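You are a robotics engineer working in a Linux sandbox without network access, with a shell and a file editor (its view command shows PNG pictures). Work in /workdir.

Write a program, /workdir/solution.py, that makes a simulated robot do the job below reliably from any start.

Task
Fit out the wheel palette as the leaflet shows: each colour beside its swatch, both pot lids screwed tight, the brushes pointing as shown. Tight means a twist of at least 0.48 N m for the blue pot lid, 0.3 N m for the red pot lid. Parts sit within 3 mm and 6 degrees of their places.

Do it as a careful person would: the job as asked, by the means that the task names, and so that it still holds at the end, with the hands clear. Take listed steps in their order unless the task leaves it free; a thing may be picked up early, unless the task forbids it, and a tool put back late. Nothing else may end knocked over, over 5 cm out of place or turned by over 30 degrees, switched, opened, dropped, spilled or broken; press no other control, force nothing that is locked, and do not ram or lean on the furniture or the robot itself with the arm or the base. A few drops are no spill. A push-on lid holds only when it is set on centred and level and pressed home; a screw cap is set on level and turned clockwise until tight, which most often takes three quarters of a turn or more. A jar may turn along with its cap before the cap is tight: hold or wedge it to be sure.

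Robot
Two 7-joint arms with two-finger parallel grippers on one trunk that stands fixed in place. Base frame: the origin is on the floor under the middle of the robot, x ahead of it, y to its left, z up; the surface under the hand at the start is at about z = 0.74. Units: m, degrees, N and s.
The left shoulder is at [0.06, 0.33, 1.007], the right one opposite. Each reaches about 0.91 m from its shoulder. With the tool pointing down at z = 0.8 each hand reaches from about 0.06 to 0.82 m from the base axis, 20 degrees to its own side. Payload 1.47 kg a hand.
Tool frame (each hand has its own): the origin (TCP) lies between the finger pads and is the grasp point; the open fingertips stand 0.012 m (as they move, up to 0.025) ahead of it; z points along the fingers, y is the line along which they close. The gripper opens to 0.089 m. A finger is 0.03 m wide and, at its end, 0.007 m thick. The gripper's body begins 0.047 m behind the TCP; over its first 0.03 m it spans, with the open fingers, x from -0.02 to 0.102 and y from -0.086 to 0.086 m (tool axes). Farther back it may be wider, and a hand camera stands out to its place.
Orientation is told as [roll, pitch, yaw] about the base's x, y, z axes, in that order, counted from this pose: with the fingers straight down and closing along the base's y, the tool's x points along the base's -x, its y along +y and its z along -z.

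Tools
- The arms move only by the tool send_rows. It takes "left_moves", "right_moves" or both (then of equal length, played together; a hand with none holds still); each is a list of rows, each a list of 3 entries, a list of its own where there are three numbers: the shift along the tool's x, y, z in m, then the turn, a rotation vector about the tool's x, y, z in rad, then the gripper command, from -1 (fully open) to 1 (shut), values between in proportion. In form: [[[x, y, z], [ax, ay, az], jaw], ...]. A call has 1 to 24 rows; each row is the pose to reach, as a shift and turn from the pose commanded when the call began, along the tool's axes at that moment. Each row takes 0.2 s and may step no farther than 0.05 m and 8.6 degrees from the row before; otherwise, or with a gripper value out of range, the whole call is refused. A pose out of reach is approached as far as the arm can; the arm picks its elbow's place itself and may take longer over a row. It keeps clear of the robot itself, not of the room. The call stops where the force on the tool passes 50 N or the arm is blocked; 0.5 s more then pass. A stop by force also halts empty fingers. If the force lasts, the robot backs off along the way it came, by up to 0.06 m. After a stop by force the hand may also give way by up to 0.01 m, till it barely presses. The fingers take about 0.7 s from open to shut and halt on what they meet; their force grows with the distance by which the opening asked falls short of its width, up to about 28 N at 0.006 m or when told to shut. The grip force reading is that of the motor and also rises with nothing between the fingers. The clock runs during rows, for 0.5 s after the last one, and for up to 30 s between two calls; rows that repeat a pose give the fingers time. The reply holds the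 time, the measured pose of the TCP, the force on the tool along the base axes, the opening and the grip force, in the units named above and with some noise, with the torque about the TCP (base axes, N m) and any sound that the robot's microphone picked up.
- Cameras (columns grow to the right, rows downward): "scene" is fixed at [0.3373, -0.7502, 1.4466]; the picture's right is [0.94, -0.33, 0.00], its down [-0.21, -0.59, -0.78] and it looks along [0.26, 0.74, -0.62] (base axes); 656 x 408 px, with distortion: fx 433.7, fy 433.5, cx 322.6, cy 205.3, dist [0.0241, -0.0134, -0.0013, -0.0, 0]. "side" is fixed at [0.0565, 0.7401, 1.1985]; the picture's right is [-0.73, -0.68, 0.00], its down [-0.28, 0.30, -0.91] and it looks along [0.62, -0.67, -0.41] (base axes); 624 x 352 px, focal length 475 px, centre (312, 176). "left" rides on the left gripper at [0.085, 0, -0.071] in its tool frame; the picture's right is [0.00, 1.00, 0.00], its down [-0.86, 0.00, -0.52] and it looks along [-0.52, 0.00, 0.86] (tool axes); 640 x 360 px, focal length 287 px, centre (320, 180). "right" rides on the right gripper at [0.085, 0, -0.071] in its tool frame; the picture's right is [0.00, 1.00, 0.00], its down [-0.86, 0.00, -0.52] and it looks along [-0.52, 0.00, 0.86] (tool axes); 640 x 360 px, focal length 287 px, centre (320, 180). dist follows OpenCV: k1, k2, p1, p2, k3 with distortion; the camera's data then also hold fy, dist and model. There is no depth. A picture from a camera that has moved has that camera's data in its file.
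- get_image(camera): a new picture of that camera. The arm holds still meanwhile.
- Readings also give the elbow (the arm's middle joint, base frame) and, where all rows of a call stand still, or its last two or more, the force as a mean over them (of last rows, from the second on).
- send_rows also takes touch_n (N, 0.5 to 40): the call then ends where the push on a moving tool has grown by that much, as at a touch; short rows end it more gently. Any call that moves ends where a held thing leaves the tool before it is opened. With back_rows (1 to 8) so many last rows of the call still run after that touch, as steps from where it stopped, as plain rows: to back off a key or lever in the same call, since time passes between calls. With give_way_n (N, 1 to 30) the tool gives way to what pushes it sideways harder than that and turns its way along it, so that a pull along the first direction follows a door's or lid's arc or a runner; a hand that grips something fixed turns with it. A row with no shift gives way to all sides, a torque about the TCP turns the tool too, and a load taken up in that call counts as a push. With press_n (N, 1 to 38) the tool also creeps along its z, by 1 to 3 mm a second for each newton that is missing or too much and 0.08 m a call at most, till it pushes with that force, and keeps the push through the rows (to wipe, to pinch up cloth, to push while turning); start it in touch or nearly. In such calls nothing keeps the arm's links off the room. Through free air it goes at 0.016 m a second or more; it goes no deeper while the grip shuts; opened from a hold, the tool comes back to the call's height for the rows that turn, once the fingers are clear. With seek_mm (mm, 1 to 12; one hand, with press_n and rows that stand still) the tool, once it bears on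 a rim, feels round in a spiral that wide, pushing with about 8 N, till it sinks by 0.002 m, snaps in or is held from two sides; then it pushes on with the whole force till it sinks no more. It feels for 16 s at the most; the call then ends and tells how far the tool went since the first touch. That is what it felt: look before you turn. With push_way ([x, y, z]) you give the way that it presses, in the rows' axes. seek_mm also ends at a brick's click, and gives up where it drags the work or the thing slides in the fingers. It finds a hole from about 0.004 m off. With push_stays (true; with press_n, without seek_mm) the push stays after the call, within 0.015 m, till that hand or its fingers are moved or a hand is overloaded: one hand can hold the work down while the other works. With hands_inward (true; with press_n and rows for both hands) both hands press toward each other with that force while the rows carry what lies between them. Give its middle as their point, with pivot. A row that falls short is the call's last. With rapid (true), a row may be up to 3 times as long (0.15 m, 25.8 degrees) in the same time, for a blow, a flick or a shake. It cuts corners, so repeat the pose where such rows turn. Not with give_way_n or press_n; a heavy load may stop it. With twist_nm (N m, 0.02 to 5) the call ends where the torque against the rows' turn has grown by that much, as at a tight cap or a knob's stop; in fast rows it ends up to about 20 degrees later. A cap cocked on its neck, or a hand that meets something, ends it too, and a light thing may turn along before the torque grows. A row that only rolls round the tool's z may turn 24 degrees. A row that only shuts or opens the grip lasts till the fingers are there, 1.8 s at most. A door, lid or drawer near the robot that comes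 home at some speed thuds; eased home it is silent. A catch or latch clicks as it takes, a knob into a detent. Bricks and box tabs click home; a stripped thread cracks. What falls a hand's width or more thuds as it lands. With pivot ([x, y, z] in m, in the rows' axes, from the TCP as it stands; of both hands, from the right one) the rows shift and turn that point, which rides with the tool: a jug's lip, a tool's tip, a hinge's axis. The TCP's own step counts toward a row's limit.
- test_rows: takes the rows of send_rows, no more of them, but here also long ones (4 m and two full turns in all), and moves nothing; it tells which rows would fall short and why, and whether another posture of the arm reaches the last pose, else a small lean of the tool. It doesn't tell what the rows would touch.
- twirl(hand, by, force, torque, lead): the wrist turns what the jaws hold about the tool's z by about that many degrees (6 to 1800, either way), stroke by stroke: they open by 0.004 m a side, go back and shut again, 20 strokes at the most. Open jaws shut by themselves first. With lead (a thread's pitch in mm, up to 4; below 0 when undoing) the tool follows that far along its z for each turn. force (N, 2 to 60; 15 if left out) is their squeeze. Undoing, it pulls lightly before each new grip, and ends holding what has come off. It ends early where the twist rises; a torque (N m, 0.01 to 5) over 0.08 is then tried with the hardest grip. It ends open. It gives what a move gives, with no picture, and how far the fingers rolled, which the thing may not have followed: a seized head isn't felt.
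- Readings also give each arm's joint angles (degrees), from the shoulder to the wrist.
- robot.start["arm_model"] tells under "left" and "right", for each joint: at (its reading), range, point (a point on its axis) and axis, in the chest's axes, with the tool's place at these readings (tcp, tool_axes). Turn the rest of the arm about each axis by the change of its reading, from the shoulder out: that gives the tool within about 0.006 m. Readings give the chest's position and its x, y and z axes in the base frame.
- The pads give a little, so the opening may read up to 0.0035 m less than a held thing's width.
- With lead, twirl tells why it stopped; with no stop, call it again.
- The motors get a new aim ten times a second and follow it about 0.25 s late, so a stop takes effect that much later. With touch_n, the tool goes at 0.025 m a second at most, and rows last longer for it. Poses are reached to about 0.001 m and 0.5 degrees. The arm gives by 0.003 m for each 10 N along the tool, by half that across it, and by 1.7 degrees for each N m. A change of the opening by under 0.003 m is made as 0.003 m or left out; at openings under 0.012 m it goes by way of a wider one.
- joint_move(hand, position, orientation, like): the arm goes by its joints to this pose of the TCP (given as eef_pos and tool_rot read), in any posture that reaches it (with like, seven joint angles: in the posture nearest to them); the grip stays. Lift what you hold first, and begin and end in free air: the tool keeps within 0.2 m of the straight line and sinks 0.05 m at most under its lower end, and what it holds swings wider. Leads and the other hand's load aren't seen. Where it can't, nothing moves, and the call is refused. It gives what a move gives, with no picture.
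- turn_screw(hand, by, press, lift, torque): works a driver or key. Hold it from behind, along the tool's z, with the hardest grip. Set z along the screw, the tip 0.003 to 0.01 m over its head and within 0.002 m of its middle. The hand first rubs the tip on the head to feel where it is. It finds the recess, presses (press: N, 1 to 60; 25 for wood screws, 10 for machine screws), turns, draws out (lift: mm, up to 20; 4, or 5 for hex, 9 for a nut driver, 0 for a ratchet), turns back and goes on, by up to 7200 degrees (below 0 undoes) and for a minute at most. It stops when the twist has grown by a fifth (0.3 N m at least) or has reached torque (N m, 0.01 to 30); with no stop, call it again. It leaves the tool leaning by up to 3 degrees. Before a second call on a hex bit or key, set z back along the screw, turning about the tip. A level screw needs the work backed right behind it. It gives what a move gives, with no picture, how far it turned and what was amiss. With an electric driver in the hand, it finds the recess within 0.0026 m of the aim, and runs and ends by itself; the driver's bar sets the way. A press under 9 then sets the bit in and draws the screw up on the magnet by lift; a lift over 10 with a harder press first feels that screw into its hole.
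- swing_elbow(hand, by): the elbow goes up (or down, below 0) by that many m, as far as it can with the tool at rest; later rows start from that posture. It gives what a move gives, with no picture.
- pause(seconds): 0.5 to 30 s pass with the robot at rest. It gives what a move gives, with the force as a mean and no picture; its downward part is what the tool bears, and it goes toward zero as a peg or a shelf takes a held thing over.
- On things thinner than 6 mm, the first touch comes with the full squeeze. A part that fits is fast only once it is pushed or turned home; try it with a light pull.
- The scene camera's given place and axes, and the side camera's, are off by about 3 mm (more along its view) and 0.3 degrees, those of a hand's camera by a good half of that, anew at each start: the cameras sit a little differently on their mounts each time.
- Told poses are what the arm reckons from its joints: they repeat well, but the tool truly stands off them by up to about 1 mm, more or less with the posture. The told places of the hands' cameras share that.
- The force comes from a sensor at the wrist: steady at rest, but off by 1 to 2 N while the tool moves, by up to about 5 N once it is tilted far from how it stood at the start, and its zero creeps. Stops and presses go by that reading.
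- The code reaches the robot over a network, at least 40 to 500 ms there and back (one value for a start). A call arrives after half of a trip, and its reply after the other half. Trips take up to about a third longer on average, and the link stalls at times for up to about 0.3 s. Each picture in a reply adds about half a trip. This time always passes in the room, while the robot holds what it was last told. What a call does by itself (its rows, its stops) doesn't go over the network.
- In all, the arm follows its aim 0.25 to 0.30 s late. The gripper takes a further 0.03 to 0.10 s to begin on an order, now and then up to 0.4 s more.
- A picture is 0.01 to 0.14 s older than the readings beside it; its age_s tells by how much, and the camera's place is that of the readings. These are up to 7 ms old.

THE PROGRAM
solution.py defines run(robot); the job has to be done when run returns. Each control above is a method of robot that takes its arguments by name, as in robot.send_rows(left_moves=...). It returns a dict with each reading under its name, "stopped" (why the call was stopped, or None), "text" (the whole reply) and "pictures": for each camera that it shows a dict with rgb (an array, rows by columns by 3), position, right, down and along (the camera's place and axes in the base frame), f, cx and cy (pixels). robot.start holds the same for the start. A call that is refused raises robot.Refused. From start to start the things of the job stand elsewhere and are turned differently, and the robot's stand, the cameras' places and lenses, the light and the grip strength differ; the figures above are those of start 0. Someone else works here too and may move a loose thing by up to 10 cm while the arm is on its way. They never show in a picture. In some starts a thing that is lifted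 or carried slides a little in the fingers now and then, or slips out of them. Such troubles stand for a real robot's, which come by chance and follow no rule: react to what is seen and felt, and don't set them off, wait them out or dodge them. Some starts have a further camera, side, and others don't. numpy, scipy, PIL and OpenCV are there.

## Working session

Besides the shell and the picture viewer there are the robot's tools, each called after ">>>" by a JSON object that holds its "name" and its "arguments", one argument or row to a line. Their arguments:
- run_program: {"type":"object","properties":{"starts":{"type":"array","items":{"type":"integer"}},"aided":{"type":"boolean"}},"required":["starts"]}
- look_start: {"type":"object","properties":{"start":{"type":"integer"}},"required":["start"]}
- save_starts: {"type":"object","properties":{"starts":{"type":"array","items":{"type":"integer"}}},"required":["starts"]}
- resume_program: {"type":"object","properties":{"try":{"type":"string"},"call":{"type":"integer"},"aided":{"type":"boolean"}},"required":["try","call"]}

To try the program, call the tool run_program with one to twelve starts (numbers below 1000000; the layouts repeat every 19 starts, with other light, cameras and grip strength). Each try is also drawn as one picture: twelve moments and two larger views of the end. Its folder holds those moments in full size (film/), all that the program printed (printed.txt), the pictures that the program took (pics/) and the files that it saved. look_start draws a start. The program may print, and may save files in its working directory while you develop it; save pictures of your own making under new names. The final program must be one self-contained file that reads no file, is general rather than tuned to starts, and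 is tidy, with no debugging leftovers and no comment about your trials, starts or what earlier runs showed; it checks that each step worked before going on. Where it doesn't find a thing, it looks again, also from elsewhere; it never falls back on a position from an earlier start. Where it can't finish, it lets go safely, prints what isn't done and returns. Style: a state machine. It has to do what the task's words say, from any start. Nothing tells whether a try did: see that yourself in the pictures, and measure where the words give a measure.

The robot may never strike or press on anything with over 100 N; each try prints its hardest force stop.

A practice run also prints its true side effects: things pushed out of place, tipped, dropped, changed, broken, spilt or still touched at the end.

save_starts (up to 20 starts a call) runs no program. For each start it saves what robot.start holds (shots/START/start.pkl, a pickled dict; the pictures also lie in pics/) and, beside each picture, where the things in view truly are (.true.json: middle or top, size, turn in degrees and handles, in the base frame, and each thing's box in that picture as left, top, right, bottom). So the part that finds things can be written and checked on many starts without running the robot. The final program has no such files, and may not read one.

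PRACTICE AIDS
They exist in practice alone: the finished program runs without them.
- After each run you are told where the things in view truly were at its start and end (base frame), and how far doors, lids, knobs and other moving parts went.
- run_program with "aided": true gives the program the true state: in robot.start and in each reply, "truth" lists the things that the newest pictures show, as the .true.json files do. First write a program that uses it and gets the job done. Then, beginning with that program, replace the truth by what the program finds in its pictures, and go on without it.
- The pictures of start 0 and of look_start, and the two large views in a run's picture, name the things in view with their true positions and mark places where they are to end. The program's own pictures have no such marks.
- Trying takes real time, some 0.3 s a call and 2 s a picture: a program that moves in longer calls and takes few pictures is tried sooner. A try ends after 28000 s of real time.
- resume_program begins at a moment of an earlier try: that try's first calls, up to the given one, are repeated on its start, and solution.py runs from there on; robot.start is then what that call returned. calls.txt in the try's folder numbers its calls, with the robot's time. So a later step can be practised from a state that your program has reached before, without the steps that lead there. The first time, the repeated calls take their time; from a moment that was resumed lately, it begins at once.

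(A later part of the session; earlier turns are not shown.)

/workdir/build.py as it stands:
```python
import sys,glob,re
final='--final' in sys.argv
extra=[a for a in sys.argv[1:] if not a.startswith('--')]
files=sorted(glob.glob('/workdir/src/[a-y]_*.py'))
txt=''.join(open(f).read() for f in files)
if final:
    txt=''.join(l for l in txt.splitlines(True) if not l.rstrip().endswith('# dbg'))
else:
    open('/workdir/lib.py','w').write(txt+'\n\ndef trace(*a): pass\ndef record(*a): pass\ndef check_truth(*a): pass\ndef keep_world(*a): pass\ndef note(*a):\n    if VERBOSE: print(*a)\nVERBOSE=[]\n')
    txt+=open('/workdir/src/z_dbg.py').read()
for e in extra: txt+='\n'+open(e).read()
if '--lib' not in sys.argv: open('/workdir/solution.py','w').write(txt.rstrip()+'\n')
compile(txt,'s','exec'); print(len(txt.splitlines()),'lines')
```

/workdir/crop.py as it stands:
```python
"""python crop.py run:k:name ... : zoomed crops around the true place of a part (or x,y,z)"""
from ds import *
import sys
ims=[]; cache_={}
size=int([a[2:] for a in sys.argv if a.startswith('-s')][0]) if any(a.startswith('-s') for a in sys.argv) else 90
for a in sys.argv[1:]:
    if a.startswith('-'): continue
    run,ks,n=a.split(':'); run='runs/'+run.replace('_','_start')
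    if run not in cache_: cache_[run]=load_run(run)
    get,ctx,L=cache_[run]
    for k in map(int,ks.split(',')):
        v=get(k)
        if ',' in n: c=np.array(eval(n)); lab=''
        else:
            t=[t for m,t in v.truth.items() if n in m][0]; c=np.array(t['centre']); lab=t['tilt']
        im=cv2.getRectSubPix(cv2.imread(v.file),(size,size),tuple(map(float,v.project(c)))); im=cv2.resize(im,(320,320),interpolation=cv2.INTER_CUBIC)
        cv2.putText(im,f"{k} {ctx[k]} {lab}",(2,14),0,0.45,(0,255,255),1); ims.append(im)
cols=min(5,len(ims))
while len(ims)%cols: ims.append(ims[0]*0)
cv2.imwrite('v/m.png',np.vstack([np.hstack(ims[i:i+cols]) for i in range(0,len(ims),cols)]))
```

```bash
cd /workdir && cat src/d_arm.py src/e_plan.py
```

```text
# ---------------------------------------------------------------------------- arms

FULL_OPENING = 0.0888
UPPER_ARM, FOREARM, FOREARM_KINK = 0.2977, 0.3512, 12.75
WRIST_OFFSET, HAND_LENGTH = 0.076, 0.247
SHOULDER = (0.06, 0.33, 1.007)
WORK_REACH = 0.632
ROWS_PER_CALL = 20


def fingertip(opening):
    """How far the fingertips stand ahead of the TCP at this opening."""
    return np.sqrt(0.055 ** 2 - (opening / 2 - 0.0089) ** 2) - 0.03


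def spaced(poses, stride):
    """Evenly spaced poses along these, from one step after the first on, within the limits of a row."""
    steps = np.array([difference(start, end) for start, end in zip(poses, poses[1:])])
    marks = np.cumsum([0, *np.max(np.linalg.norm(steps, axis=2) / (stride, 7.8), axis=1) + 1e-9])
    between = np.interp(np.linspace(0, marks[-1], int(marks[-1]) + 2)[1:-1], marks, np.arange(len(poses)))
    return [poses[k] @ shift(*share * steps[k, 0]) @ turn(share * steps[k, 1])
            for k, share in zip(between.astype(int), between % 1)] + poses[-1:]


class Arm:
    """One arm with its gripper and camera. `aim` follows the pose that the robot was told."""

    def __init__(self, robot, side):
        self.robot, self.side = robot, side
        self.sign = 1 if side == "left" else -1
        self.shoulder = np.multiply(SHOULDER, (1, self.sign, 1))
        self.reply = robot.start
        self.aim = self.pose
        self.opening = FULL_OPENING
        self.lens = Lens()
        self.misses = []          # tool poses at which a grasp has just failed

    def reading(self, name):
        return np.array(self.reply[f"{self.side}_{name}"], float)

    @property
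    def pose(self):
        rotation = Rotation.from_euler("xyz", self.reading("tool_rot"), degrees=True)
        return shift(*self.reading("eef_pos")) @ turn(rotation.as_rotvec(degrees=True)) @ TOOL_DOWN

    @property
    def width(self):
        return float(self.reading("width"))

    def load(self, point):
        """The force on the tool and its torque about this point."""
        force = self.reading("ft_force")
        return np.array([force, self.reading("moment") + np.cross(self.reading("eef_pos") - point, force)])

    def _wrist(self, position, axis):
        """The arm's stretch, the wrist's bend and the two tool directions that roll counts from."""
        line = position - HAND_LENGTH * axis - self.shoulder
        wrist = line - WRIST_OFFSET * unit(line - dot(line, axis)[..., None] * axis)
        stretch = np.linalg.norm(wrist, axis=-1)
        cosine = (stretch ** 2 + FOREARM ** 2 - UPPER_ARM ** 2) / (2 * stretch * FOREARM)
        dip = np.arccos(np.clip(cosine, -1, 1)) - np.arcsin(wrist[..., 2] / stretch)
        dip = (dip + np.radians(FOREARM_KINK))[..., None]
        outward = unit(line * (1, 1, 0))
        forearm = outward * np.cos(dip) - UP * np.sin(dip)
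        ahead = unit(forearm - dot(forearm, axis)[..., None] * axis)
        bend = angle_between(forearm, axis) * np.sign(dot(ahead, outward))
        return stretch, bend, ahead, self.sign * np.cross(ahead, axis)

    def posture(self, poses):
        """Stretch, wrist bend and roll; the last joint stops near rolls of 0 and 360."""
        stretch, bend, ahead, aside = self._wrist(poses[..., :3, 3], poses[..., :3, 2])
        facing = -poses[..., :3, 0]
        return stretch, bend, np.degrees(np.arctan2(dot(facing, aside), dot(facing, ahead))) % 360

    def compose(self, position, roll, axis=-UP):
        """The tool pose with this TCP, roll and finger direction."""
        position = np.asarray(position, float)
        _, _, ahead, aside = self._wrist(position, axis)
        across = -np.cos(np.radians(roll)) * ahead - np.sin(np.radians(roll)) * aside
        pose = shift(*position)
        pose[:3, :3] = np.column_stack([across, np.cross(axis, across), axis])
        return pose

    def strain(self, poses):
        """How awkward these poses are for the arm; infinite where it can't take them."""
        stretch, bend, roll = self.posture(poses)
        spare = np.minimum(roll, 360 - roll) * np.sin(np.radians(bend))
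        cost = (np.maximum(stretch - 0.605, 0) / 0.02) ** 2
        cost = cost + (np.maximum(30 - spare, 0) / 15) ** 2 + (np.maximum(30 - bend, 0) / 12) ** 2
        return np.where((stretch < WORK_REACH) & (bend > 14) & (spare > 11), cost, np.inf)

    def mistrust(self, poses):
        """A cost for grasps that resemble those that have just failed."""
        cost = np.zeros(len(poses))
        for miss in self.misses:
            apart = np.sum(((poses - miss)[:, :3, 2:] / (0.3, 0.01)) ** 2, axis=(1, 2))
            cost += 6 * np.exp(-apart - 5 * (1 - (poses[:, :3, 1] @ miss[:3, 1]) ** 2))
        return cost

    def path(self, goal, stride=0.045):
        """Rows along the straight line to the goal.

        The roll goes the way that the wrist allows, and a leaning tool is
        righted wherever the wrist would otherwise stretch out straight.
        """
        start = self.aim
        felt = self.reading("joint angles")[6] + 180
        (_, first_bend, first), (_, last_bend, last) = self.posture(start), self.posture(goal)
        first = felt + (first - felt + 180) % 360 - 180
        if abs((last - first + 180) % 360 - 180) < 10:
            last = first + (last - first + 180) % 360 - 180
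        poses, righting = [start], np.linspace(0, 1, 41)[:, None]
        for k in np.linspace(0, 1, 17)[1:-1]:
            axis, position = ((1 - k) * start + k * goal)[:3, 2:].T
            axes = unit((1 - righting) * axis - righting * UP)
            bent = self._wrist(position, axes)[1] > min(28, first_bend - 1, last_bend - 1)
            poses.append(self.compose(position, (1 - k) * first + k * last, axes[bent.argmax()]))
        return spaced(poses + [goal], stride)

    def follow(self, poses, **options):
        """Play these poses as rows. Tells whether the last one was reached without a stop."""
        jaw = float(np.clip(1 - 2 * self.opening / FULL_OPENING, -1, 1))
        for first in range(0, len(poses), ROWS_PER_CALL):
            batch = poses[first:first + ROWS_PER_CALL]
            steps = [difference(self.aim, pose) for pose in batch]
            rows = [[move.tolist(), np.radians(spin).tolist(), jaw] for move, spin in steps]
            try:
                self.reply = self.robot.send_rows(**{f"{self.side}_moves": rows}, **options)
            except self.robot.Refused:
                note('REFUSED')  # dbg
                self.aim = self.pose
                return False
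            trace(self, batch, options)  # dbg
            miss, twist = np.linalg.norm(difference(batch[-1], self.pose), axis=1)
            if "on the row" in (self.reply["stopped"] or ""):
                line = unit((batch[-1] - self.aim)[:3, 3])
                self.aim = shift(*line * dot((self.pose - self.aim)[:3, 3], line)) @ self.aim
                return False
            if self.reply["stopped"] or miss > 0.005 or twist > 3:
                self.aim = self.pose
                return False
            self.aim = batch[-1]
        return True

    def move(self, goal, stride=0.045, **options):
        return self.follow(self.path(goal, stride), **options)

    def settle_at(self, goal, **options):
        """Move through free air and come to rest; the reading then corrects the drift of `aim`."""
        for _ in range(3):
            self.follow(self.path(goal) + [goal, goal], **options)
            if self.reply["stopped"]:
                return False
            move, spin = difference(goal, self.pose)
            if np.linalg.norm(move) < 0.002 and np.linalg.norm(spin) < 1.5:
                self.aim = goal @ shift(*0.4 * move) @ turn(0.4 * spin)
                return True
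            self.aim = self.pose
        return False

    @property
    def wound(self):
        """How far the first and the third joint have turned against each other."""
        return abs(self.reading("joint angles")[2])

    def unwind(self):
        """Take the plain posture for the present pose, in free air."""
        like = self.reading("joint angles") * (1, 0, 0, 1, 0, 1, 1)
        like[0] = -self.sign * bearing(self.aim[:3, 3] - self.shoulder)
        try:
            self.reply = self.robot.joint_move(hand=self.side, position=self.reading("eef_pos").tolist(),
                                               orientation=self.reading("tool_rot").tolist(), like=like.tolist())
        except self.robot.Refused:
            note('REFUSED unwind')  # dbg
            return
        trace(self, [self.aim], 'unwind')  # dbg
        self.aim = self.pose

    def set_opening(self, opening):
        self.opening = min(opening, FULL_OPENING)
        self.follow([self.aim])

    def look(self):
        reply = self.robot.get_image(camera=self.side)
        picture = reply["pictures"][self.side]
        record(self, picture, reply)  # dbg
        return View(picture, self.lens, self.pose, self.width)

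    def viewpoint(self, point, roll, height, lead=0.06):
        """A pose from which the camera looks down on the point, or the nearest in reach; less lead slants the view."""
        position = np.array([point[0], point[1], height])
        position += (lead - 0.3 * (height - point[2])) * -self.compose(position, roll)[:3, 0]
        while self.posture(self.compose(position, roll))[0] > WORK_REACH - 0.01:
            position -= 0.005 * unit((position - self.shoulder) * (1, 1, 0))
        return self.compose(position, roll)


# ---------------------------------------------------------------------------- planning

PICK_PLAY, PLACE_PLAY = 0.010, 0.005    # how much wider than a part the fingers open
TRAVEL_HEIGHT = 0.063                   # over the table; clear of any loose part
STEEPEST = 56                           # how far the tool may lean from upright


def gripper_points(width, play):
    """Points on the underside of the gripper as it opens from this width by the play."""
    ends = [(width / 2, 0.0), ((width + play) / 2 + 0.002, 0.0)]
    flank = [((width + play) / 2 + out, back)
             for out, back in ((0.007, 0.0), (0.0085, 0.017), (0.01, 0.035), (0.02, 0.046), (0.033, 0.057))]
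    fingers = [(x, side * y, fingertip(width) - back)
               for x in np.linspace(-0.015, 0.015, 5) for side in (-1, 1) for y, back in ends + flank]
    half = (width + play) / 2 + 0.042
    body = grid(np.linspace(-0.02, 0.102, 7), np.linspace(-half, half, 7), [-0.047])
    neck = grid([-0.05], (-0.04, 0.0, 0.04), (-0.08, -0.11, -0.14))
    return np.vstack([fingers, body, neck, circle(0.07, -0.24, 6)])


def carried(poses, points):
    return points @ poses[:, :3, :3].transpose(0, 2, 1) + poses[:, None, :3, 3]


def headroom(poses, points, relief, margin):
    """For each tool pose, the least height of the tool's points over the relief."""
    world = carried(poses, points)
    return np.min(world[..., 2] - relief.height(world, margin), axis=1)


def lift_for(poses, points, relief, table):
    """How far these tool poses must be raised for the tool's points to pass over everything."""
    world = carried(np.array(poses), points)
    floor = np.maximum(relief.height(world, 0.008) + 0.012, table + TRAVEL_HEIGHT)
    return max(0.0, float(np.max(floor - world[..., 2])))


@cache
def grasps_of(shape):
    """Tool poses on a part in its own frame, and their costs."""
    tips = []
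    for rank, grip in enumerate(shape.grips):
        for lean in np.arange(-30, 31, 5) if shape.lying else np.arange(-90, 91, 5):
            cost = 1.2 * rank + (lean / 15) ** 2
            if shape.lying:
                tips += [(shift(z=along) @ turn((0, lean + way, 0)) @ TOOL_DOWN @ shift(z=grip), cost + 5 * k ** 0.5)
                         for k, along in enumerate(HANDLE_GRIPS) for way in (90, -90)]
            else:   # a leaning finger holds the part near its lower corner, and reaches past its axis
                corner, past = 0.007 * np.clip(lean / 20, -1, 1), 0.005 * abs(lean / 90) ** 3
                leaning = shift(z=grip) @ turn((0, lean, 0)) @ TOOL_DOWN
                tips += [(turn(UP * spin) @ leaning @ shift(aside, 0.0, past), cost)
                         for spin in (range(0, 90, 5) if shape.foot else (0,))
                         for aside in (corner, 0.2 * corner)[:1 + (35 <= abs(lean) <= 55)]]
    if not (shape.foot or shape.lying):
        tips += [(shape.reversed(np.eye(4)) @ tip, cost + 1) for tip, cost in tips]
    poses, costs = map(np.array, zip(*tips))
    return poses @ shift(z=-fingertip(shape.grip_width)), costs


@cache
def spins_of(shape):
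    """The turns about a part's axis that leave it looking the same."""
    return np.array([turn(UP * spin) for spin in range(0, 360, 90 if shape.foot else 5)])


def pose_costs(arm, shape, poses, relief, picking):
    """What it costs the arm to pick or place a part with these tool poses; infinite if it can't."""
    tilt = angle_between(poses[..., :3, 2], -UP)
    costs = np.where(tilt < STEEPEST, (tilt / 25) ** 2 + (poses[..., 2, 1] / 0.2) ** 2, np.inf)
    left = costs < 30
    costs[~left] = np.inf
    costs[left] += np.maximum(arm.strain(poses[left]), arm.strain(raised(poses[left], 0.045)))
    costs[left] += abs(arm.posture(poses[left])[2] - 80) / 400 + picking * arm.mistrust(poses[left])
    points = gripper_points(shape.grip_width, PICK_PLAY if picking else PLACE_PLAY)
    for margin, room, fine in ((0.001, 0.0008, np.inf), (0.002, 0.001, 3.0), (0.004 + 0.002 * picking, 0.0018, 1.5)):
        left = np.isfinite(costs)
        if left.any():
            costs[left] += np.where(headroom(poses[left], points, relief, margin) < room, fine, 0.0)
    return costs


def cheapest_spins(arm, shape, pose, grasps, relief, picking):
    """For each grasp, the cheapest tool pose on a part that has this pose, and its cost."""
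    poses = pose @ spins_of(shape)[None] @ grasps[:, None]
    costs = pose_costs(arm, shape, poses, relief, picking)
    best = np.arange(len(grasps)), costs.argmin(axis=1)
    return poses[best], costs[best]


@dataclass
class Transfer:
    """One arm's way of taking a part and putting it down."""
    arm: Arm
    pick: np.ndarray
    place: np.ndarray
    goal: np.ndarray          # the part's pose afterwards
    cost: float
    final: bool = True        # the goal is the part's place on the palette


def plan_transfer(arms, shape, start, goals, relief):
    """The cheapest way of taking a part from one pose to one of the goals, or None."""
    grasps, grasp_costs = grasps_of(shape)
    best = None
    for arm in arms:
        picks, pick_costs = cheapest_spins(arm, shape, start, grasps, relief, True)
        usable = np.isfinite(pick_costs)
        for goal in goals if usable.any() else ():
            places, place_costs = cheapest_spins(arm, shape, goal, grasps[usable], relief, False)
            costs = (grasp_costs + pick_costs)[usable] + place_costs
            k = costs.argmin()
            if costs[k] < (best.cost if best else np.inf):
                best = Transfer(arm, picks[usable][k], places[k], goal, costs[k])
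    return best


def place_for(arm, shape, held, goal, relief):
    """The tool pose that brings a held part to the goal with little turning, or None."""
    poses = goal @ spins_of(shape) @ np.linalg.inv(held)
    turning = np.array([np.linalg.norm(difference(arm.aim, pose)[1]) for pose in poses])
    costs = pose_costs(arm, shape, poses, relief, False) + np.minimum(turning / 5, 2 + turning / 200)
    return poses[costs.argmin()] if np.isfinite(costs.min()) else None


def free_spots(world, part, relief, near):
    """Poses on clear, level ground where the part may wait, the nearest to these points first."""
    shape = part.shape
    points = apply(world.mat, grid(np.arange(-0.27, 0.12, 0.02), np.arange(-0.36, 0.37, 0.02), [0.0]))
    points[:, 2] = relief.height(points)
    detour = sum(np.linalg.norm(points - point, axis=1) for point in near) + 0.3 * abs(points[:, 0] - 0.5)
    spots = []
    for point in points[np.argsort(detour)]:
        for yaw in (0, 90, 180, 270) if shape.lying else (0,):
            pose = shift(*point) @ turn(UP * yaw) @ turn((-90 * shape.lying, 0, 0))
            heights = apply(pose, np.vstack([shape.hull, np.outer(np.linspace(shape.z[0], shape.z[-1], 12), UP)]))
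            level = np.ptp(relief.height(heights + circle(0.008, count=4)[:, None])) < 0.001
            if level and point[2] < world.table + 0.01 and relief.height(heights, 0.025).max() < world.table + 0.01:
                if all(np.linalg.norm(point - spot[:3, 3]) > 0.05 or yaw for spot in spots):
                    spots.append(resting(shape, pose, point[2] + 0.004 * shape.lying))    # room for the fingertips
        if len(spots) >= 16:
            break
    return spots


def plan_righting(arms, shape, start, spots, relief):
    """A transfer that lets a fallen part tip upright on a free spot, or else lays it on its side there."""
    for tilt in (0.6 * np.degrees(np.arctan2(shape.radius, shape.middle[2])), 90):
        goals = [resting(shape, turn_on_spot(shape, spot, lean), spot[2, 3])
                 for spot in spots[:5] for lean in tilt * heading(np.arange(0, 360, 45))]
        transfer = plan_transfer(arms, shape, start, goals, relief)
        if transfer:
            return replace(transfer, final=False)
    return None


def plan_part(arms, world, part, relief):
    """The next transfer of a part: to its place, or to a free spot if that is much easier or it must be examined."""
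    shape, goal = part.shape, world.goal(part)
    fallen = tilt_of(shape, part.pose) > 50
    best = None if fallen or (part.tumbled and shape.mouth) else plan_transfer(arms, shape, part.pose, [goal], relief)
    lowest = best.cost if best else np.inf
    spots = free_spots(world, part, relief, (part.middle, goal[:3, 3])) if lowest > 9 else []
    for spot in [] if fallen else spots:
        first = plan_transfer(arms, shape, part.pose, [spot], relief)
        second = first and plan_transfer(arms, shape, spot, [goal], relief)
        if second and first.cost / 2 + second.cost + 4 < lowest:
            best, lowest = replace(first, final=False), first.cost / 2 + second.cost + 4
            if lowest < 9:
                break
    return best if best or shape.lying else plan_righting(arms, shape, part.pose, spots, relief)


def plan_room(arms, world, part):
    """A neighbour that keeps the fingers from this part, and its transfer to a free spot; or None."""
    def distance(other):
        return np.linalg.norm(apply(part.pose, part.shape.skin) - other.middle, axis=1).min()

    others = [other for other in world.parts if other is not part and other.pose is not None
              and not (other.seated and other.shape in (POT, LID)) and distance(other) < 0.06]
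    for other in sorted(others, key=distance):
        if plan_part(arms, world, part, world.relief(part, other)):
            relief = world.relief(other)
            spots = free_spots(world, other, relief, (other.middle,))
            transfer = plan_transfer(arms, other.shape, other.pose, spots[:5], relief)
            if transfer:
                return other, replace(transfer, final=False)
    return None


class Seating:
    """How far a seat may lie from where it was seen; each touch on its rim rules some offsets out.

    An offset is a shift along the palette's x and y, and a turn.
    """
    CLEARANCE = 0.0005

    def __init__(self, shape):
        if shape.lying:     # the points at which the part may bear, and the ways in which they then overlap
            self.points, self.ways = grid([0.0], np.repeat(CLIP_PLACES, 2), [0.0]), heading(np.arange(4) * 180)
        elif shape.foot:
            self.points = np.repeat(rectangle(shape.foot[0], shape.foot[0]), 2, axis=0)
            self.ways = heading(np.arange(1, 9) // 2 * 90)
        else:
            self.points, self.ways = circle(shape.radius, count=16), circle(-1 if shape.hollow else 1, count=16)
        steps, spins = np.linspace(-0.003, 0.003, 31), np.linspace(-2, 2, 9) if shape.foot else [0.0]
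        self.offsets, self.layout = grid(steps, steps, spins), (len(steps), len(steps), len(spins))
        self.odds = (1 + np.sum((self.offsets / (0.0016, 0.0016, 1.2)) ** 2, axis=1)) ** -3

    def likeliest(self):
        return self.offsets[gaussian_filter(self.odds.reshape(self.layout), (2, 2, 1), mode="constant").argmax()]

    def touched(self, offset, lever):
        """At this offset the part bore on the rim, about where the lever points."""
        motions = np.column_stack([self.ways[:, :2], np.radians(np.cross(self.points, self.ways)[:, 2])])
        bears = expit(((offset - self.offsets) @ motions.T - self.CLEARANCE) / 0.00015)
        nearness = np.exp(-0.5 * dot(self.points - lever, self.points - lever) / 0.012 ** 2)
        self.odds *= np.max(bears * (nearness / nearness.max() + 0.1), axis=1)


@dataclass
class Stroke:
    """One arm's way of turning a lid clockwise."""
    arm: Arm
    start: np.ndarray         # the tool's pose in the lid's frame
    span: float

    def pose(self, lid_pose, angle):
        return lid_pose @ turn(-UP * angle) @ self.start


def plan_stroke(arms, lid, relief):
    """The best stroke on a lid, or None."""
    grasps, grasp_costs = grasps_of(lid.shape)
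    starts = spins_of(lid.shape)[None, ::-1] @ grasps[:, None]
    best, lowest = None, np.inf
    for arm in arms:
        costs = pose_costs(arm, lid.shape, lid.pose @ starts, relief, True) + grasp_costs[:, None]
        costs[abs(arm.posture(lid.pose @ starts)[2] - 180) > 150] = np.inf
        for steps in (24, 18, 12, 8):
            worst = np.max([np.roll(costs, -k, axis=1) for k in range(steps + 1)], axis=0) + 48 / steps
            if worst.min() < lowest:
                best, lowest = Stroke(arm, starts.reshape(-1, 4, 4)[worst.argmin()], 5 * steps), worst.min()
    return best
```

```bash
cd /workdir && grep -n "APPROACH red lid" runs/025_start39/trace.txt | head -8; awk '/EXAMINE red lid/{f=1} f' runs/025_start39/trace.txt | sed -n '30,110p' | cut -c1-260; for s in 13 39 44; do grep -A14 "^EXAMINE black" runs/025_start$s/trace.txt | grep -iE 'look|view|pic' | cut -c1-60| head -3; done
```

```text
1467:APPROACH red lid
1514:APPROACH red lid
1570:APPROACH red lid
1626:APPROACH red lid
1639:APPROACH red lid
1651:APPROACH red lid
1662:APPROACH red lid
1674:APPROACH red lid
   1336.5 l n1 [0.3825, -0.1397, 0.7692] [0.1, -34.9, 15.0] miss [-0.4 -0.1  0.1] 0.1 F[1.4, -0.5, 1.7] M[0.04, 0.28, 0.07] w0.0464 28.1 st0.465 j6 31.1/44 j7 -100.1/-51 j5 11.7 J -65 -53 125   
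CARRY red lid
   1337.5 l n2 [0.3825, -0.1392, 0.8319] [0.1, -34.8, 15.0] miss [-0.4  0.4 -0.3] 0.2 F[1.6, -0.8, 1.7] M[0.07, 0.32, 0.09] w0.0464 27.5 st0.464 j6 37.1/49 j7 -101.6/-59 j5 8.3 J -61 -47 119   
   1338.3 l n1 [0.3828, -0.1395, 0.8449] [0.1, -34.9, 15.0] miss [-0.1  0.1  0.4] 0.1 F[1.0, -0.6, 1.4] M[0.06, 0.22, 0.06] w0.0464 27.7 st0.465 j6 38.4/50 j7 -101.8/-61 j5 7.5 J -60 -46 118   
   1342.1 l n15 [0.4088, -0.2338, 0.846] [0.2, 55.0, 45.3] miss [-0.4 -0.2 -0.2] 0.2 F[-0.4, -0.6, -1.1] M[-0.03, 0.04, -0.01] w0.0464 27.9 st0.571 j6 84.5/71 j7 -125.3/-126 j5 77.5 J -121 -53 153   
   1343.3 l n3 [0.409, -0.2337, 0.8347] [0.2, 55.0, 45.3] miss [-0.2 -0.1  0.8] 0.2 F[-0.2, -0.5, -1.1] M[-0.04, 0.06, -0.01] w0.0464 27.7 st0.572 j6 85.2/71 j7 -126.3/-127 j5 79.5 J -120 -55 150   
ALIGN red lid
  picture 167 left
   held (0.75, array([-0.5,  0.2, -0. ]), array([0.4, 0. ])) (0.72, array([-0.6,  0. , -0. ]), array([-0., -0.]))
SEAT red lid
   1344.7 l n3 [0.41, -0.2332, 0.8339] [0.2, 55.0, 45.3] miss [ 0.2  0.2 -0.2] 0.5 F[-0.3, -0.4, -1.1] M[-0.05, 0.05, 0.0] w0.0464 27.9 st0.572 j6 85.3/71 j7 -126.3/-127 j5 79.5 J -120 -55 150   
   1348.1 l n4 [0.4095, -0.2334, 0.7728] [-0.2, 54.4, 44.5] miss [-0.3 -0.  -0.1] 0.4 F[-0.1, -0.5, -1.0] M[-0.04, 0.06, -0.01] w0.0464 27.2 st0.579 j6 83.3/68 j7 -130.3/-131 j5 82.0 J -120 -62 151 {'touch_n': 5.0}  
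   1349.7 l n18 [0.4097, -0.2333, 0.7722] [-0.3, 54.4, 44.4] miss [-0.1  0.1 13.3] 0.4 F[-0.3, -0.6, -0.4] M[-0.04, 0.06, 0.0] w0.0464 28.0 st0.579 j6 83.3/68 j7 -130.3/-131 j5 82.1 J -120 -62 151 {'touch_n': 3.0} stopped in row 5 (left hand): the force on the
   gap 1.3 [-0.1 -0.2 -0.4]
RELEASE red lid
   1350.7 l n1 [0.4097, -0.2333, 0.7721] [-0.2, 54.4, 44.4] miss [ 0.   0.1 -0.1] 0.3 F[-0.2, -0.4, -0.9] M[-0.04, 0.06, -0.01] w0.0524 0.1 st0.579 j6 83.3/68 j7 -130.3/-131 j5 82.1 J -120 -62 151   
SEARCH red lid
   1351.7 l n2 [0.409, -0.2332, 0.828] [-0.2, 54.3, 44.6] miss [-0.7  0.2 -0.1] 0.2 F[-0.4, -0.4, -1.4] M[-0.07, 0.06, 0.02] w0.0524 0.0 st0.572 j6 85.8/70 j7 -127.0/-127 j5 80.7 J -118 -56 148   
   1354.9 l n13 [0.4008, -0.2527, 0.92] [0.0, -0.2, -19.6] miss [-0.2 -0.   0.1] 0.2 F[0.7, 0.0, 0.4] M[0.01, 0.1, 0.0] w0.0884 0.0 st0.619 j6 82.8/76 j7 -155.3/-140 j5 38.0 J -97 -55 131   
  picture 168 left
   1358.4 l n14 [0.3955, -0.2425, 0.9197] [-0.2, -0.1, 70.3] miss [-0.5 -0.6 -0.2] 0.3 F[0.7, -0.3, 0.3] M[0.05, 0.09, 0.0] w0.0884 0.0 st0.608 j6 85.2/74 j7 -70.5/-50 j5 48.6 J -90 -58 118   
  picture 169 left
   1361.9 l n14 [0.3852, -0.2466, 0.9201] [0.0, 0.0, 159.3] miss [0.  0.3 0.2] 0.1 F[0.8, 0.0, 0.0] M[0.0, 0.1, 0.0] w0.0884 0.0 st0.607 j6 89.6/74 j7 16.7/40 j5 57.8 J -86 -62 108   
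  picture 170 left
   sight red pot 0.8 [-0.5  0.9] 0.5
   sight red brush 0.74 [-0.3 -0.2] 0.6
   sight black brush 0.74 [-0.  -0.3] 0.7
      flat 0.09 steady 1 lean 0.16 tilt 54
   seed red lid [ 0.525 -0.402  0.753] [ 0.5168 -0.4094  0.7761] 0 0.06
      flat 0.22 steady 0 lean 0.00 tilt 2
   seed red lid [ 0.519 -0.35   0.753] [ 0.5173 -0.3342  0.7761] 0 0.22
      flat 0.17 steady 1 lean 0.42 tilt 60
   seed red lid [ 0.389 -0.248  0.753] [ 0.3855 -0.2481  0.7611] 60 0.42
      flat 0.13 steady 0 lean 0.23 tilt 57
   seed red lid [ 0.519 -0.312  0.753] [ 0.5119 -0.3265  0.7687] 57 0.23
      flat 0.29 steady 0 lean 0.00 tilt 1
   seed red lid [ 0.493 -0.39   0.753] [ 0.4884 -0.3881  0.7761] 0 0.2
      flat 0.15 steady 1 lean 0.32 tilt 82
   seed red lid [ 0.493 -0.362  0.753] [ 0.4808 -0.351   0.7753] 82 0.32
      flat 0.18 steady 1 lean 0.67 tilt 90
   seed red lid [ 0.397 -0.245  0.763] [ 0.3932 -0.2406  0.7631] 90 0.67
   found red lid (array([ 0.3887, -0.245 ,  0.7631]), 90, 0.67, 0)
CHOOSE red lid
PLAN red lid
APPROACH red lid
   1371.2 l n20 [0.2992, 0.6004, 1.0003] [0.2, -0.1, 93.2] miss [-0.8  0.4  0.3] 0.3 F[0.6, 0.0, 0.1] M[0.02, 0.08, 0.0] w0.0884 0.0 st0.373 j6 69.0/69 j7 -135.3/-135 j5 0.0 J -49 -22 1   
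   1372.0 l n1 [0.2994, 0.6, 1.0003] [0.2, -0.1, 93.2] miss [-0.6  0.   0.3] 0.3 F[0.5, -0.2, 0.2] M[0.04, 0.07, 0.0] w0.0884 0.1 st0.373 j6 69.0/69 j7 -135.3/-135 j5 0.0 J -49 -22 1   
   1378.0 l n20 [0.3667, -0.1348, 0.8596] [-19.3, 36.7, 179.6] miss [0.6 0.2 0.1] 0.2 F[1.6, -0.4, 1.8] M[-0.02, 0.3, 0.11] w0.0576 0.0 st0.498 j6 78.9/65 j7 109.1/105 j5 -60.6 J 42 35 36   
   1379.8 l n8 [0.3764, -0.232, 0.8408] [13.0, 43.9, -131.3] miss [-0.2 19.6  3.7] 8.0 F[1.3, -0.4, 1.6] M[-0.02, 0.25, 0.11] w0.0576 0.1 st0.597 j6 89.2/78 j7 140.1/137 j5 -63.2 J 61 56 26    (row 6: the arm would meet the other arm
   1380.6 l n4 [0.3765, -0.2319, 0.8411] [13.0, 43.9, -131.3] miss [-0.1 19.7  4. ] 8.0 F[1.7, -0.4, 1.8] M[-0.05, 0.32, 0.12] w0.0576 0.0 st0.597 j6 89.1/78 j7 140.0/137 j5 -63.2 J 60 56 26    (row 1: the arm would meet the other arm
   1381.4 l n4 [0.3764, -0.2319, 0.8411] [13.0, 43.9, -131.3] miss [-0.2 19.7  4. ] 8.0 F[1.8, -0.3, 1.8] M[-0.05, 0.32, 0.12] w0.0576 0.1 st0.597 j6 89.1/78 j7 140.0/137 j5 -63.2 J 60 56 26    (row 1: the arm would meet the other arm
   1386.2 l n20 [0.3192, 0.3961, 0.9609] [-10.9, 0.4, 120.6] miss [ 0.6 -1.  -0.3] 0.5 F[1.0, -0.5, 0.7] M[0.06, 0.15, 0.02] w0.0576 0.1 st0.235 j6 65.4/61 j7 -52.4/-69 j5 -23.4 J 12 -56 -20   
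   1388.2 l n7 [0.301, 0.6, 0.9995] [-0.3, 0.1, 93.2] miss [ 1.   0.  -0.5] 0.4 F[0.7, -0.1, 0.4] M[0.03, 0.11, 0.0] w0.0576 0.0 st0.372 j6 78.9/69 j7 -105.5/-135 j5 -32.6 J 19 -42 -53   
   1390.0 l n1 [0.3011, 0.6004, 0.9994] [-0.2, 0.2, 93.0] miss [ 0.7  0.4 -0.4] 0.3 F[1.0, -0.2, 0.3] M[0.04, 0.14, 0.0] w0.0576 0.0 st0.373 j6 69.1/69 j7 -129.3/-136 j5 -6.7 J -29 -23 -17 unwind  
   1391.2 l n3 [0.3006, 0.5997, 1.0008] [-0.2, 0.1, 93.5] miss [ 0.6 -0.3  0.8] 0.3 F[0.7, -0.3, 0.3] M[0.05, 0.1, 0.0] w0.0576 0.1 st0.373 j6 69.3/69 j7 -128.6/-135 j5 -6.8 J -29 -23 -17   
CHOOSE red lid
PLAN red lid
APPROACH red lid
   1398.6 l n20 [0.3682, -0.1344, 0.857] [-19.6, 36.5, 179.9] miss [ 2.1  0.6 -2.5] 0.6 F[1.2, -0.5, 1.3] M[0.0, 0.22, 0.09] w0.0576 0.0 st0.500 j6 77.2/66 j7 108.0/105 j5 -58.1 J 46 34 31   
   1400.3 l n8 [0.3765, -0.2295, 0.8392] [12.1, 44.4, -132.6] miss [-0.1 22.1  2.1] 9.0 F[1.6, -0.4, 1.8] M[-0.03, 0.3, 0.12] w0.0576 0.0 st0.595 j6 87.3/78 j7 138.8/136 j5 -60.3 J 62 55 22    (row 5: the arm would meet the other arm
   1401.0 l n4 [0.3766, -0.2309, 0.8387] [12.1, 44.4, -132.7] miss [ 0.  20.7  1.6] 9.1 F[1.7, -0.4, 1.8] M[-0.03, 0.31, 0.12] w0.0576 0.0 st0.596 j6 87.4/78 j7 138.5/136 j5 -60.3 J 63 55 22    (row 1: the arm would meet the other arm
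   1401.9 l n4 [0.3766, -0.2307, 0.8386] [12.0, 44.4, -132.7] miss [ 0.  20.9  1.5] 9.1 F[1.5, -0.6, 1.8] M[-0.01, 0.29, 0.13] w0.0576 0.1 st0.596 j6 87.4/78 j7 138.6/136 j5 -60.4 J 63 55 22    (row 1: the arm would meet the other arm
   1407.3 l n20 [0.3171, 0.3975, 0.9573] [-10.9, 0.5, 120.9] miss [-1.6  0.2 -3.3] 0.5 F[1.0, -0.1, 0.5] M[0.02, 0.14, 0.02] w0.0576 0.1 st0.231 j6 66.4/60 j7 -49.6/-69 j5 -26.8 J 15 -57 -23   
   1409.3 l n7 [0.2985, 0.6012, 0.9955] [-0.1, 0.4, 93.3] miss [-1.5  1.2 -4.5] 0.4 F[0.8, -0.1, 0.1] M[0.04, 0.11, 0.0] w0.0576 0.0 st0.371 j6 81.0/68 j7 -102.7/-136 j5 -35.9 J 23 -46 -55   
   1411.2 l n3 [0.299, 0.5998, 0.9998] [-0.3, -0.1, 93.3] miss [-1.  -0.2 -0.2] 0.3 F[0.8, -0.3, 0.0] M[0.06, 0.1, 0.0] w0.0576 0.1 st0.371 j6 81.3/69 j7 -102.4/-135 j5 -35.9 J 22 -46 -54   
   1413.0 l n1 [0.2994, 0.5996, 0.9996] [-0.2, -0.3, 93.2] miss [-0.2 -0.3 -0.3] 0.3 F[0.9, -0.2, 0.2] M[0.05, 0.12, 0.01] w0.0576 0.1 st0.371 j6 69.2/68 j7 -127.0/-135 j5 -9.1 J -24 -24 -21 unwind  
   1414.2 l n3 [0.2995, 0.6003, 0.9998] [0.0, 0.2, 93.2] miss [-0.5  0.3 -0.2] 0.3 F[0.8, -0.1, 0.2] M[0.03, 0.1, 0.0] w0.0576 0.0 st0.373 j6 69.6/69 j7 -127.2/-135 j5 -8.9 J -24 -24 -21   
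CHOOSE red lid
PLAN red lid
APPROACH red lid
   1421.4 l n20 [0.3683, -0.1349, 0.8613] [-19.2, 36.7, 179.7] miss [2.2 0.1 1.9] 0.3 F[2.0, -0.7, 2.2] M[-0.02, 0.38, 0.14] w0.0576 0.0 st0.498 j6 80.6/65 j7 109.6/105 j5 -62.4 J 40 36 40   
   1423.2 l n8 [0.3777, -0.2371, 0.8419] [15.1, 43.8, -128.4] miss [ 1.1 14.5  4.8] 5.9 F[1.6, -0.3, 1.7] M[-0.05, 0.3, 0.1] w0.0576 0.0 st0.603 j6 91.2/79 j7 141.8/138 j5 -65.7 J 60 58 29    (row 6: the arm would meet the other arm
   1424.0 l n3 [0.3779, -0.2369, 0.842] [15.1, 43.8, -128.5] miss [ 1.3 14.7  4.9] 6.0 F[1.6, -0.2, 1.7] M[-0.06, 0.29, 0.09] w0.0576 0.0 st0.602 j6 91.1/79 j7 141.7/138 j5 -65.7 J 60 58 29    (row 1: the arm would meet the other arm
   1424.8 l n3 [0.3779, -0.2369, 0.842] [15.1, 43.8, -128.5] miss [ 1.3 14.7  4.9] 6.0 F[1.6, -0.2, 1.7] M[-0.06, 0.3, 0.1] w0.0576 0.2 st0.602 j6 91.1/79 j7 141.7/138 j5 -65.7 J 60 58 29    (row 1: the arm would meet the other arm
   1429.4 l n20 [0.3192, 0.3949, 0.9592] [-10.6, 0.6, 120.8] miss [ 0.1  0.3 -2. ] 0.5 F[1.4, 0.1, 0.8] M[0.01, 0.2, 0.02] w0.0576 0.0 st0.234 j6 64.1/61 j7 -54.5/-69 j5 -20.5 J 8 -55 -17   
   1431.4 l n7 [0.3003, 0.6008, 0.9986] [-0.1, 0.3, 93.6] miss [ 0.3  0.8 -1.4] 0.4 F[1.0, -0.1, 0.2] M[0.03, 0.14, 0.0] w0.0576 0.1 st0.373 j6 77.1/69 j7 -108.0/-135 j5 -29.6 J 15 -39 -51   
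   1433.1 l n1 [0.3005, 0.6004, 0.9982] [-0.2, 0.5, 93.4] miss [ 0.4  0.1 -1.2] 0.4 F[0.9, -0.1, 0.2] M[0.03, 0.12, 0.0] w0.0576 0.1 st0.373 j6 69.0/69 j7 -130.1/-135 j5 -5.4 J -32 -23 -15 unwind  
   1434.3 l n3 [0.2994, 0.6007, 1.0003] [0.0, -0.2, 93.4] miss [-0.6  0.7  0.3] 0.2 F[0.9, -0.1, -0.1] M[0.03, 0.14, 0.0] w0.0576 0.1 st0.372 j6 69.1/69 j7 -129.5/-135 j5 -6.1 J -32 -23 -14   
CHOOSE red lid
PLAN red lid
APPROACH red lid
  picture 83 right
  picture 84 right
  picture 85 right
  picture 83 left
  picture 84 left
  picture 85 left
  picture 58 left
  picture 59 left
  picture 60 left
```

```bash
cd /workdir && export OMP_NUM_THREADS=1 OPENBLAS_NUM_THREADS=1 && python build.py --lib >/dev/null; python build.py --final; python crop.py "025_13:83,84,85:black cake" "025_39:83,84,85:black cake" "025_44:58,59,60:black cake" -s90; cat ds.py | head -60; cat src/b_kit.py | sed -n 1,140p
```

```text
1850 lines
import pickle,glob,cv2,numpy as np
from lib import *
from truth import truth
np.set_printoptions(precision=4,suppress=True,linewidth=200)
RUNS={int(r.split('start')[1]):r for r in glob.glob('runs/01[01]_start*')}
def views_of(run,idx=None,lenses=None):
    rec=pickle.load(open(run+'/views.pkl','rb'))
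    f=sorted([x for x in glob.glob(run+'/pics/*.png') if '/000_' not in x],key=lambda x:int(x.split('/')[-1].split('_')[0]))
    lenses=lenses or {'left':Lens(),'right':Lens()}
    out=[]
    for k in (range(len(rec)) if idx is None else idx):
        r=rec[k]; p=dict(r['cam'],rgb=cv2.imread(f[k])[:,:,::-1].copy())
        v=View(p,lenses[r['side']],r['pose'],r['width']); v.k=k; v.side=r['side']; out.append(v)
    return out
def bgr(im,g=150): return np.clip(im[...,::-1]*g,0,255).astype(np.uint8).copy()
def yaw(p): return np.degrees(np.arctan2(p[1,0],p[0,0]))
def overlay(v,shape,pose,relief,size=110,zoom=3,g=170):
    c=v.project(apply(pose,shape.middle))
    im=cv2.getRectSubPix(bgr(v.image,g),(size,size),tuple(map(float,c))); im=cv2.resize(im,None,fx=zoom,fy=zoom,interpolation=cv2.INTER_CUBIC)
    e=v.outline(shape.edges,pose,relief,shape.contains)
    for q in v.project(apply(pose,e[:,:3])):
        q=(q-c+(size-1)/2+0.5)*zoom-0.5; cv2.circle(im,tuple(np.round(q*8).astype(int)),8,(0,255,0),-1,cv2.LINE_AA,3)
    return im
def setup(s):
    pal,mat,ls=pickle.load(open(f'v/cal{s}.pkl','rb'))
    V=views_of(RUNS[s],lenses=dict(left=ls[0],right=ls[1])); W=World(); W.palette=pal; W.mat=mat
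    return V,W,truth(s),{p.name:p for p in W.parts}
import re
def load_run(run):
    """lazy views with the mounts of the run"""
    rec=pickle.load(open(run+'/views.pkl','rb'))
    f=sorted([x for x in glob.glob(run+'/pics/*.png') if '/000_' not in x],key=lambda x:int(x.split('/')[-1].split('_')[0]))
    lenses={'left':Lens(),'right':Lens()}
    for r in rec: lenses[r['side']].mount=r['mount']
    def get(k):
        r=rec[k]; p=dict(r['cam'],rgb=cv2.imread(f[k])[:,:,::-1].copy())
        v=View(p,lenses[r['side']],r['pose'],r['width']); v.k=k; v.side=r['side']; v.truth=r.get('truth'); v.file=f[k]; v.width=r['width']; return v
    for side in lenses:
        get([k for k,r in enumerate(rec) if r['side']==side][0])
    ctx={}; st=''
    for l in open(run+'/trace.txt'):
        if l[:1].isupper(): st=l.strip()
        m=re.match(r'\s+picture (\d+)',l)
        if m: ctx[int(m.group(1))]=st
    return get,ctx,lenses
# ---------------------------------------------------------------------------- the kit

TABLE_TOP, MAT_THICKNESS, PLATE_THICKNESS = 0.74, 0.008, 0.014
MAT_HALF, PLATE_HALF = (0.16, 0.395), (0.165, 0.109)

# Colours as a camera sees them, with the table as white.
COLOURS = {
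    "pink": (1.22, 0.67, 0.95), "red": (1.06, 0.27, 0.265), "orange": (1.22, 0.64, 0.22),
    "yellow": (1.32, 1.13, 0.19), "black": (0.23, 0.22, 0.24), "grey": (0.82, 0.84, 0.89),
    "brown": (0.535, 0.315, 0.24), "beige": (1.075, 0.905, 0.6), "green": (0.28, 0.77, 0.3),
    "teal": (0.21, 0.95, 1.0), "blue": (0.245, 0.39, 1.04), "purple": (0.63, 0.33, 0.86),
}
POT_COLOURS = {"red": (0.95, 0.23, 0.23), "blue": (0.22, 0.42, 0.95)}
BRUSH_COLOURS = {"red": (1.03, 0.19, 0.19), "black": (0.16, 0.16, 0.17)}

# The palette's frame lies on its plate: x runs toward the clips, y toward the blue socket.
HUB = np.array([-0.058, 0.0, 0.0])
WHEEL = {name: 30.0 * k for k, name in enumerate(COLOURS)}
WELLS = {name: HUB + 0.083 * heading(angle) for name, angle in WHEEL.items()}
SOCKETS = {"red": (0.078, -0.072, 0.0), "blue": (0.078, 0.072, 0.0)}
SOCKET_INNER, SOCKET_OUTER, SOCKET_HEIGHT = 0.02475, 0.02725, 0.008
PEG = (0.078, 0.0, 0.0)
CLIP_ROWS, CLIP_PLACES = {"red": 0.126, "black": 0.152}, (0.02, -0.06)

TIGHT = {"red": 0.3, "blue": 0.48}
THREAD_PITCH, LID_LOOSE = 0.003, 0.041


def circle(radius, z=0.0, count=36):
    return radius * heading(np.arange(count) * 360 / count) + z * UP


def rectangle(half_x, half_y, z=0.0):
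    return np.array([(half_x, half_y, z), (-half_x, half_y, z), (-half_x, -half_y, z), (half_x, -half_y, z)])


def line_edge(start, end, bright=0, spacing=0.002):
    """An edge: rows of point, tangent and its brighter side (1 left, -1 right, 0 unknown)."""
    start, end = np.asarray(start, float), np.asarray(end, float)
    count = max(2, round(np.linalg.norm(end - start) / spacing))
    points = start + np.outer((np.arange(count) + 0.5) / count, end - start)
    return np.column_stack([points, np.tile(unit(end - start), (count, 1)), np.full(count, bright)])


def arc_edge(radius, z, bright=0, first=0.0, last=360.0, centre=0.0):
    count = max(3, round(np.radians(last - first) * max(radius / 0.0022, 5)))
    angles = first + (last - first) * (np.arange(count) + 0.5) / count
    points = centre + radius * heading(angles) + z * UP
    return np.column_stack([points, heading(angles + 90), np.full(count, bright)])


def box_edges(half, low, high, eye, centre=0.0, bright=0, spacing=0.002):
    """The silhouette of a flat box: the foot of walls that face the eye, the top of the others."""
    corners = rectangle(*half) + centre
    edges = []
    for start, end in zip(corners, np.roll(corners, -1, axis=0)):
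        z = low if dot(np.cross(end - start, UP), eye - start) > 0 else high
        edges.append(line_edge(start + z * UP, end + z * UP, bright, spacing))
    return np.vstack(edges)


def mat_edges(eye):
    return box_edges(MAT_HALF, -MAT_THICKNESS, 0.0, eye, spacing=0.008)


def palette_edges(eye, empty_sockets=()):
    edges = [box_edges((SOCKET_OUTER,) * 2, 0.0, SOCKET_HEIGHT, eye, centre, -1) for centre in SOCKETS.values()]
    edges += [box_edges((SOCKET_INNER,) * 2, SOCKET_HEIGHT, 0.0, eye, centre, 1) for centre in empty_sockets]
    for angle in WHEEL.values():
        for side, radius in ((1, 0.038), (-1, 0.0625)):
            border = heading(angle + 12.9 * side)
            edges.append(arc_edge(radius, 0.0, side, angle - 11, angle + 11, HUB))
            edges.append(line_edge(HUB + 0.04 * border, HUB + 0.061 * border, side, 0.003))
    return np.vstack(edges)


def wall(inner, outer):
    """The convex pieces of a wall between two closed outlines."""
    return list(np.stack([inner, outer, np.roll(inner, 1, axis=0), np.roll(outer, 1, axis=0)], axis=1))


def palette_tops():
    """The top faces of the plate, the peg, the clips and the walls of all seats."""
    tops = [rectangle(*PLATE_HALF), PEG + circle(0.0112, 0.02)]
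    tops += [centre + rectangle(0.0086, 0.004, 0.02) for centre in grid(list(CLIP_ROWS.values()), CLIP_PLACES, [0.0])]
    tops += wall(HUB + circle(0.0285, 0.005, 20), HUB + circle(0.0305, 0.005, 20))
    for centre in WELLS.values():
        tops += wall(centre + circle(0.0165, 0.006, 12), centre + circle(0.0187, 0.006, 12))
    for centre in SOCKETS.values():
        tops += wall(*(centre + rectangle(half, half, SOCKET_HEIGHT) for half in (SOCKET_INNER, SOCKET_OUTER)))
    return tops


@dataclass(eq=False)
class Shape:
    """A body of revolution about its z axis, possibly on a square foot."""
    profile: list             # (z, radius) from bottom to top
    rims: list                # (z, radius, bright) circles that show as edges
    skin: np.ndarray          # points at which its colour shows
    grips: tuple              # where the fingertips may reach: heights, or depths past a lying axis
    grip_width: float
    foot: tuple = None        # half width and height of the square foot
    lying: bool = False       # it rests and is fitted with its axis level
    hollow: bool = False      # it goes over its seat, not into it
    mouth: int = 0            # 1 if only its top face is recessed, -1 if only its bottom face
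    wall: float = 0.0         # the thickness of the wall round that recess

    def __post_init__(self):
        self.z, self.r = np.transpose(self.profile)
        self.radius = self.r.max()
        self.middle = UP * (self.z[0] + self.z[-1]) / 2
        self.solids = [np.vstack([circle(r, z, 20) for z, r in np.linspace(low, high, 2 + 8 * self.lying)])
                       for low, high in zip(self.profile, self.profile[1:])]
        if self.foot:
            half, height = self.foot
            self.solids.append(np.vstack([rectangle(half, half), rectangle(half, half, height)]))
        self.hull = np.vstack(self.solids)

    def edges(self, eye):
        """The edges that an eye at this place may see."""
        edges = [arc_edge(r, z, bright) for z, r, bright in self.rims]
        distance = np.hypot(*eye[:2])
        for (z0, r0), (z1, r1) in zip(self.profile, self.profile[1:]):
            if z1 - z0 > 0.004 and distance > r0:
                spread = np.degrees(np.arccos(r0 / distance))
                for side in heading(bearing(eye) + np.array([spread, -spread])):
                    edges.append(line_edge(r0 * side + z0 * UP, r1 * side + z1 * UP))
        if self.foot:
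            edges.append(box_edges((self.foot[0],) * 2, 0.0, self.foot[1], eye))
        return np.vstack(edges)

    def reversed(self, pose):
        """This pose with the body's ends swapped; a brush's handle stays where it is."""
        return pose @ about(UP * HANDLE_MIDDLE if self.lying else self.middle, turn((0, 180, 0)))

    def contains(self, points):
        x, y, z = np.moveaxis(points, -1, 0)
        inside = np.hypot(x, y) < np.interp(z, self.z, self.r, 0, 0) - 0.0002
        if self.foot:
            inside |= (np.maximum(abs(x), abs(y)) < self.foot[0] - 0.0002) & (z < self.foot[1])Traceback (most recent call last):
  File "/workdir/crop.py", line 15, in <module>
    t=[t for m,t in v.truth.items() if n in m][0]; c=np.array(t['centre']); lab=t['tilt']
      ~~~~~~~~~~~~~~~~~~~~~~~~~~~~~~~~~~~~~~~~^^^
IndexError: list index out of range
```

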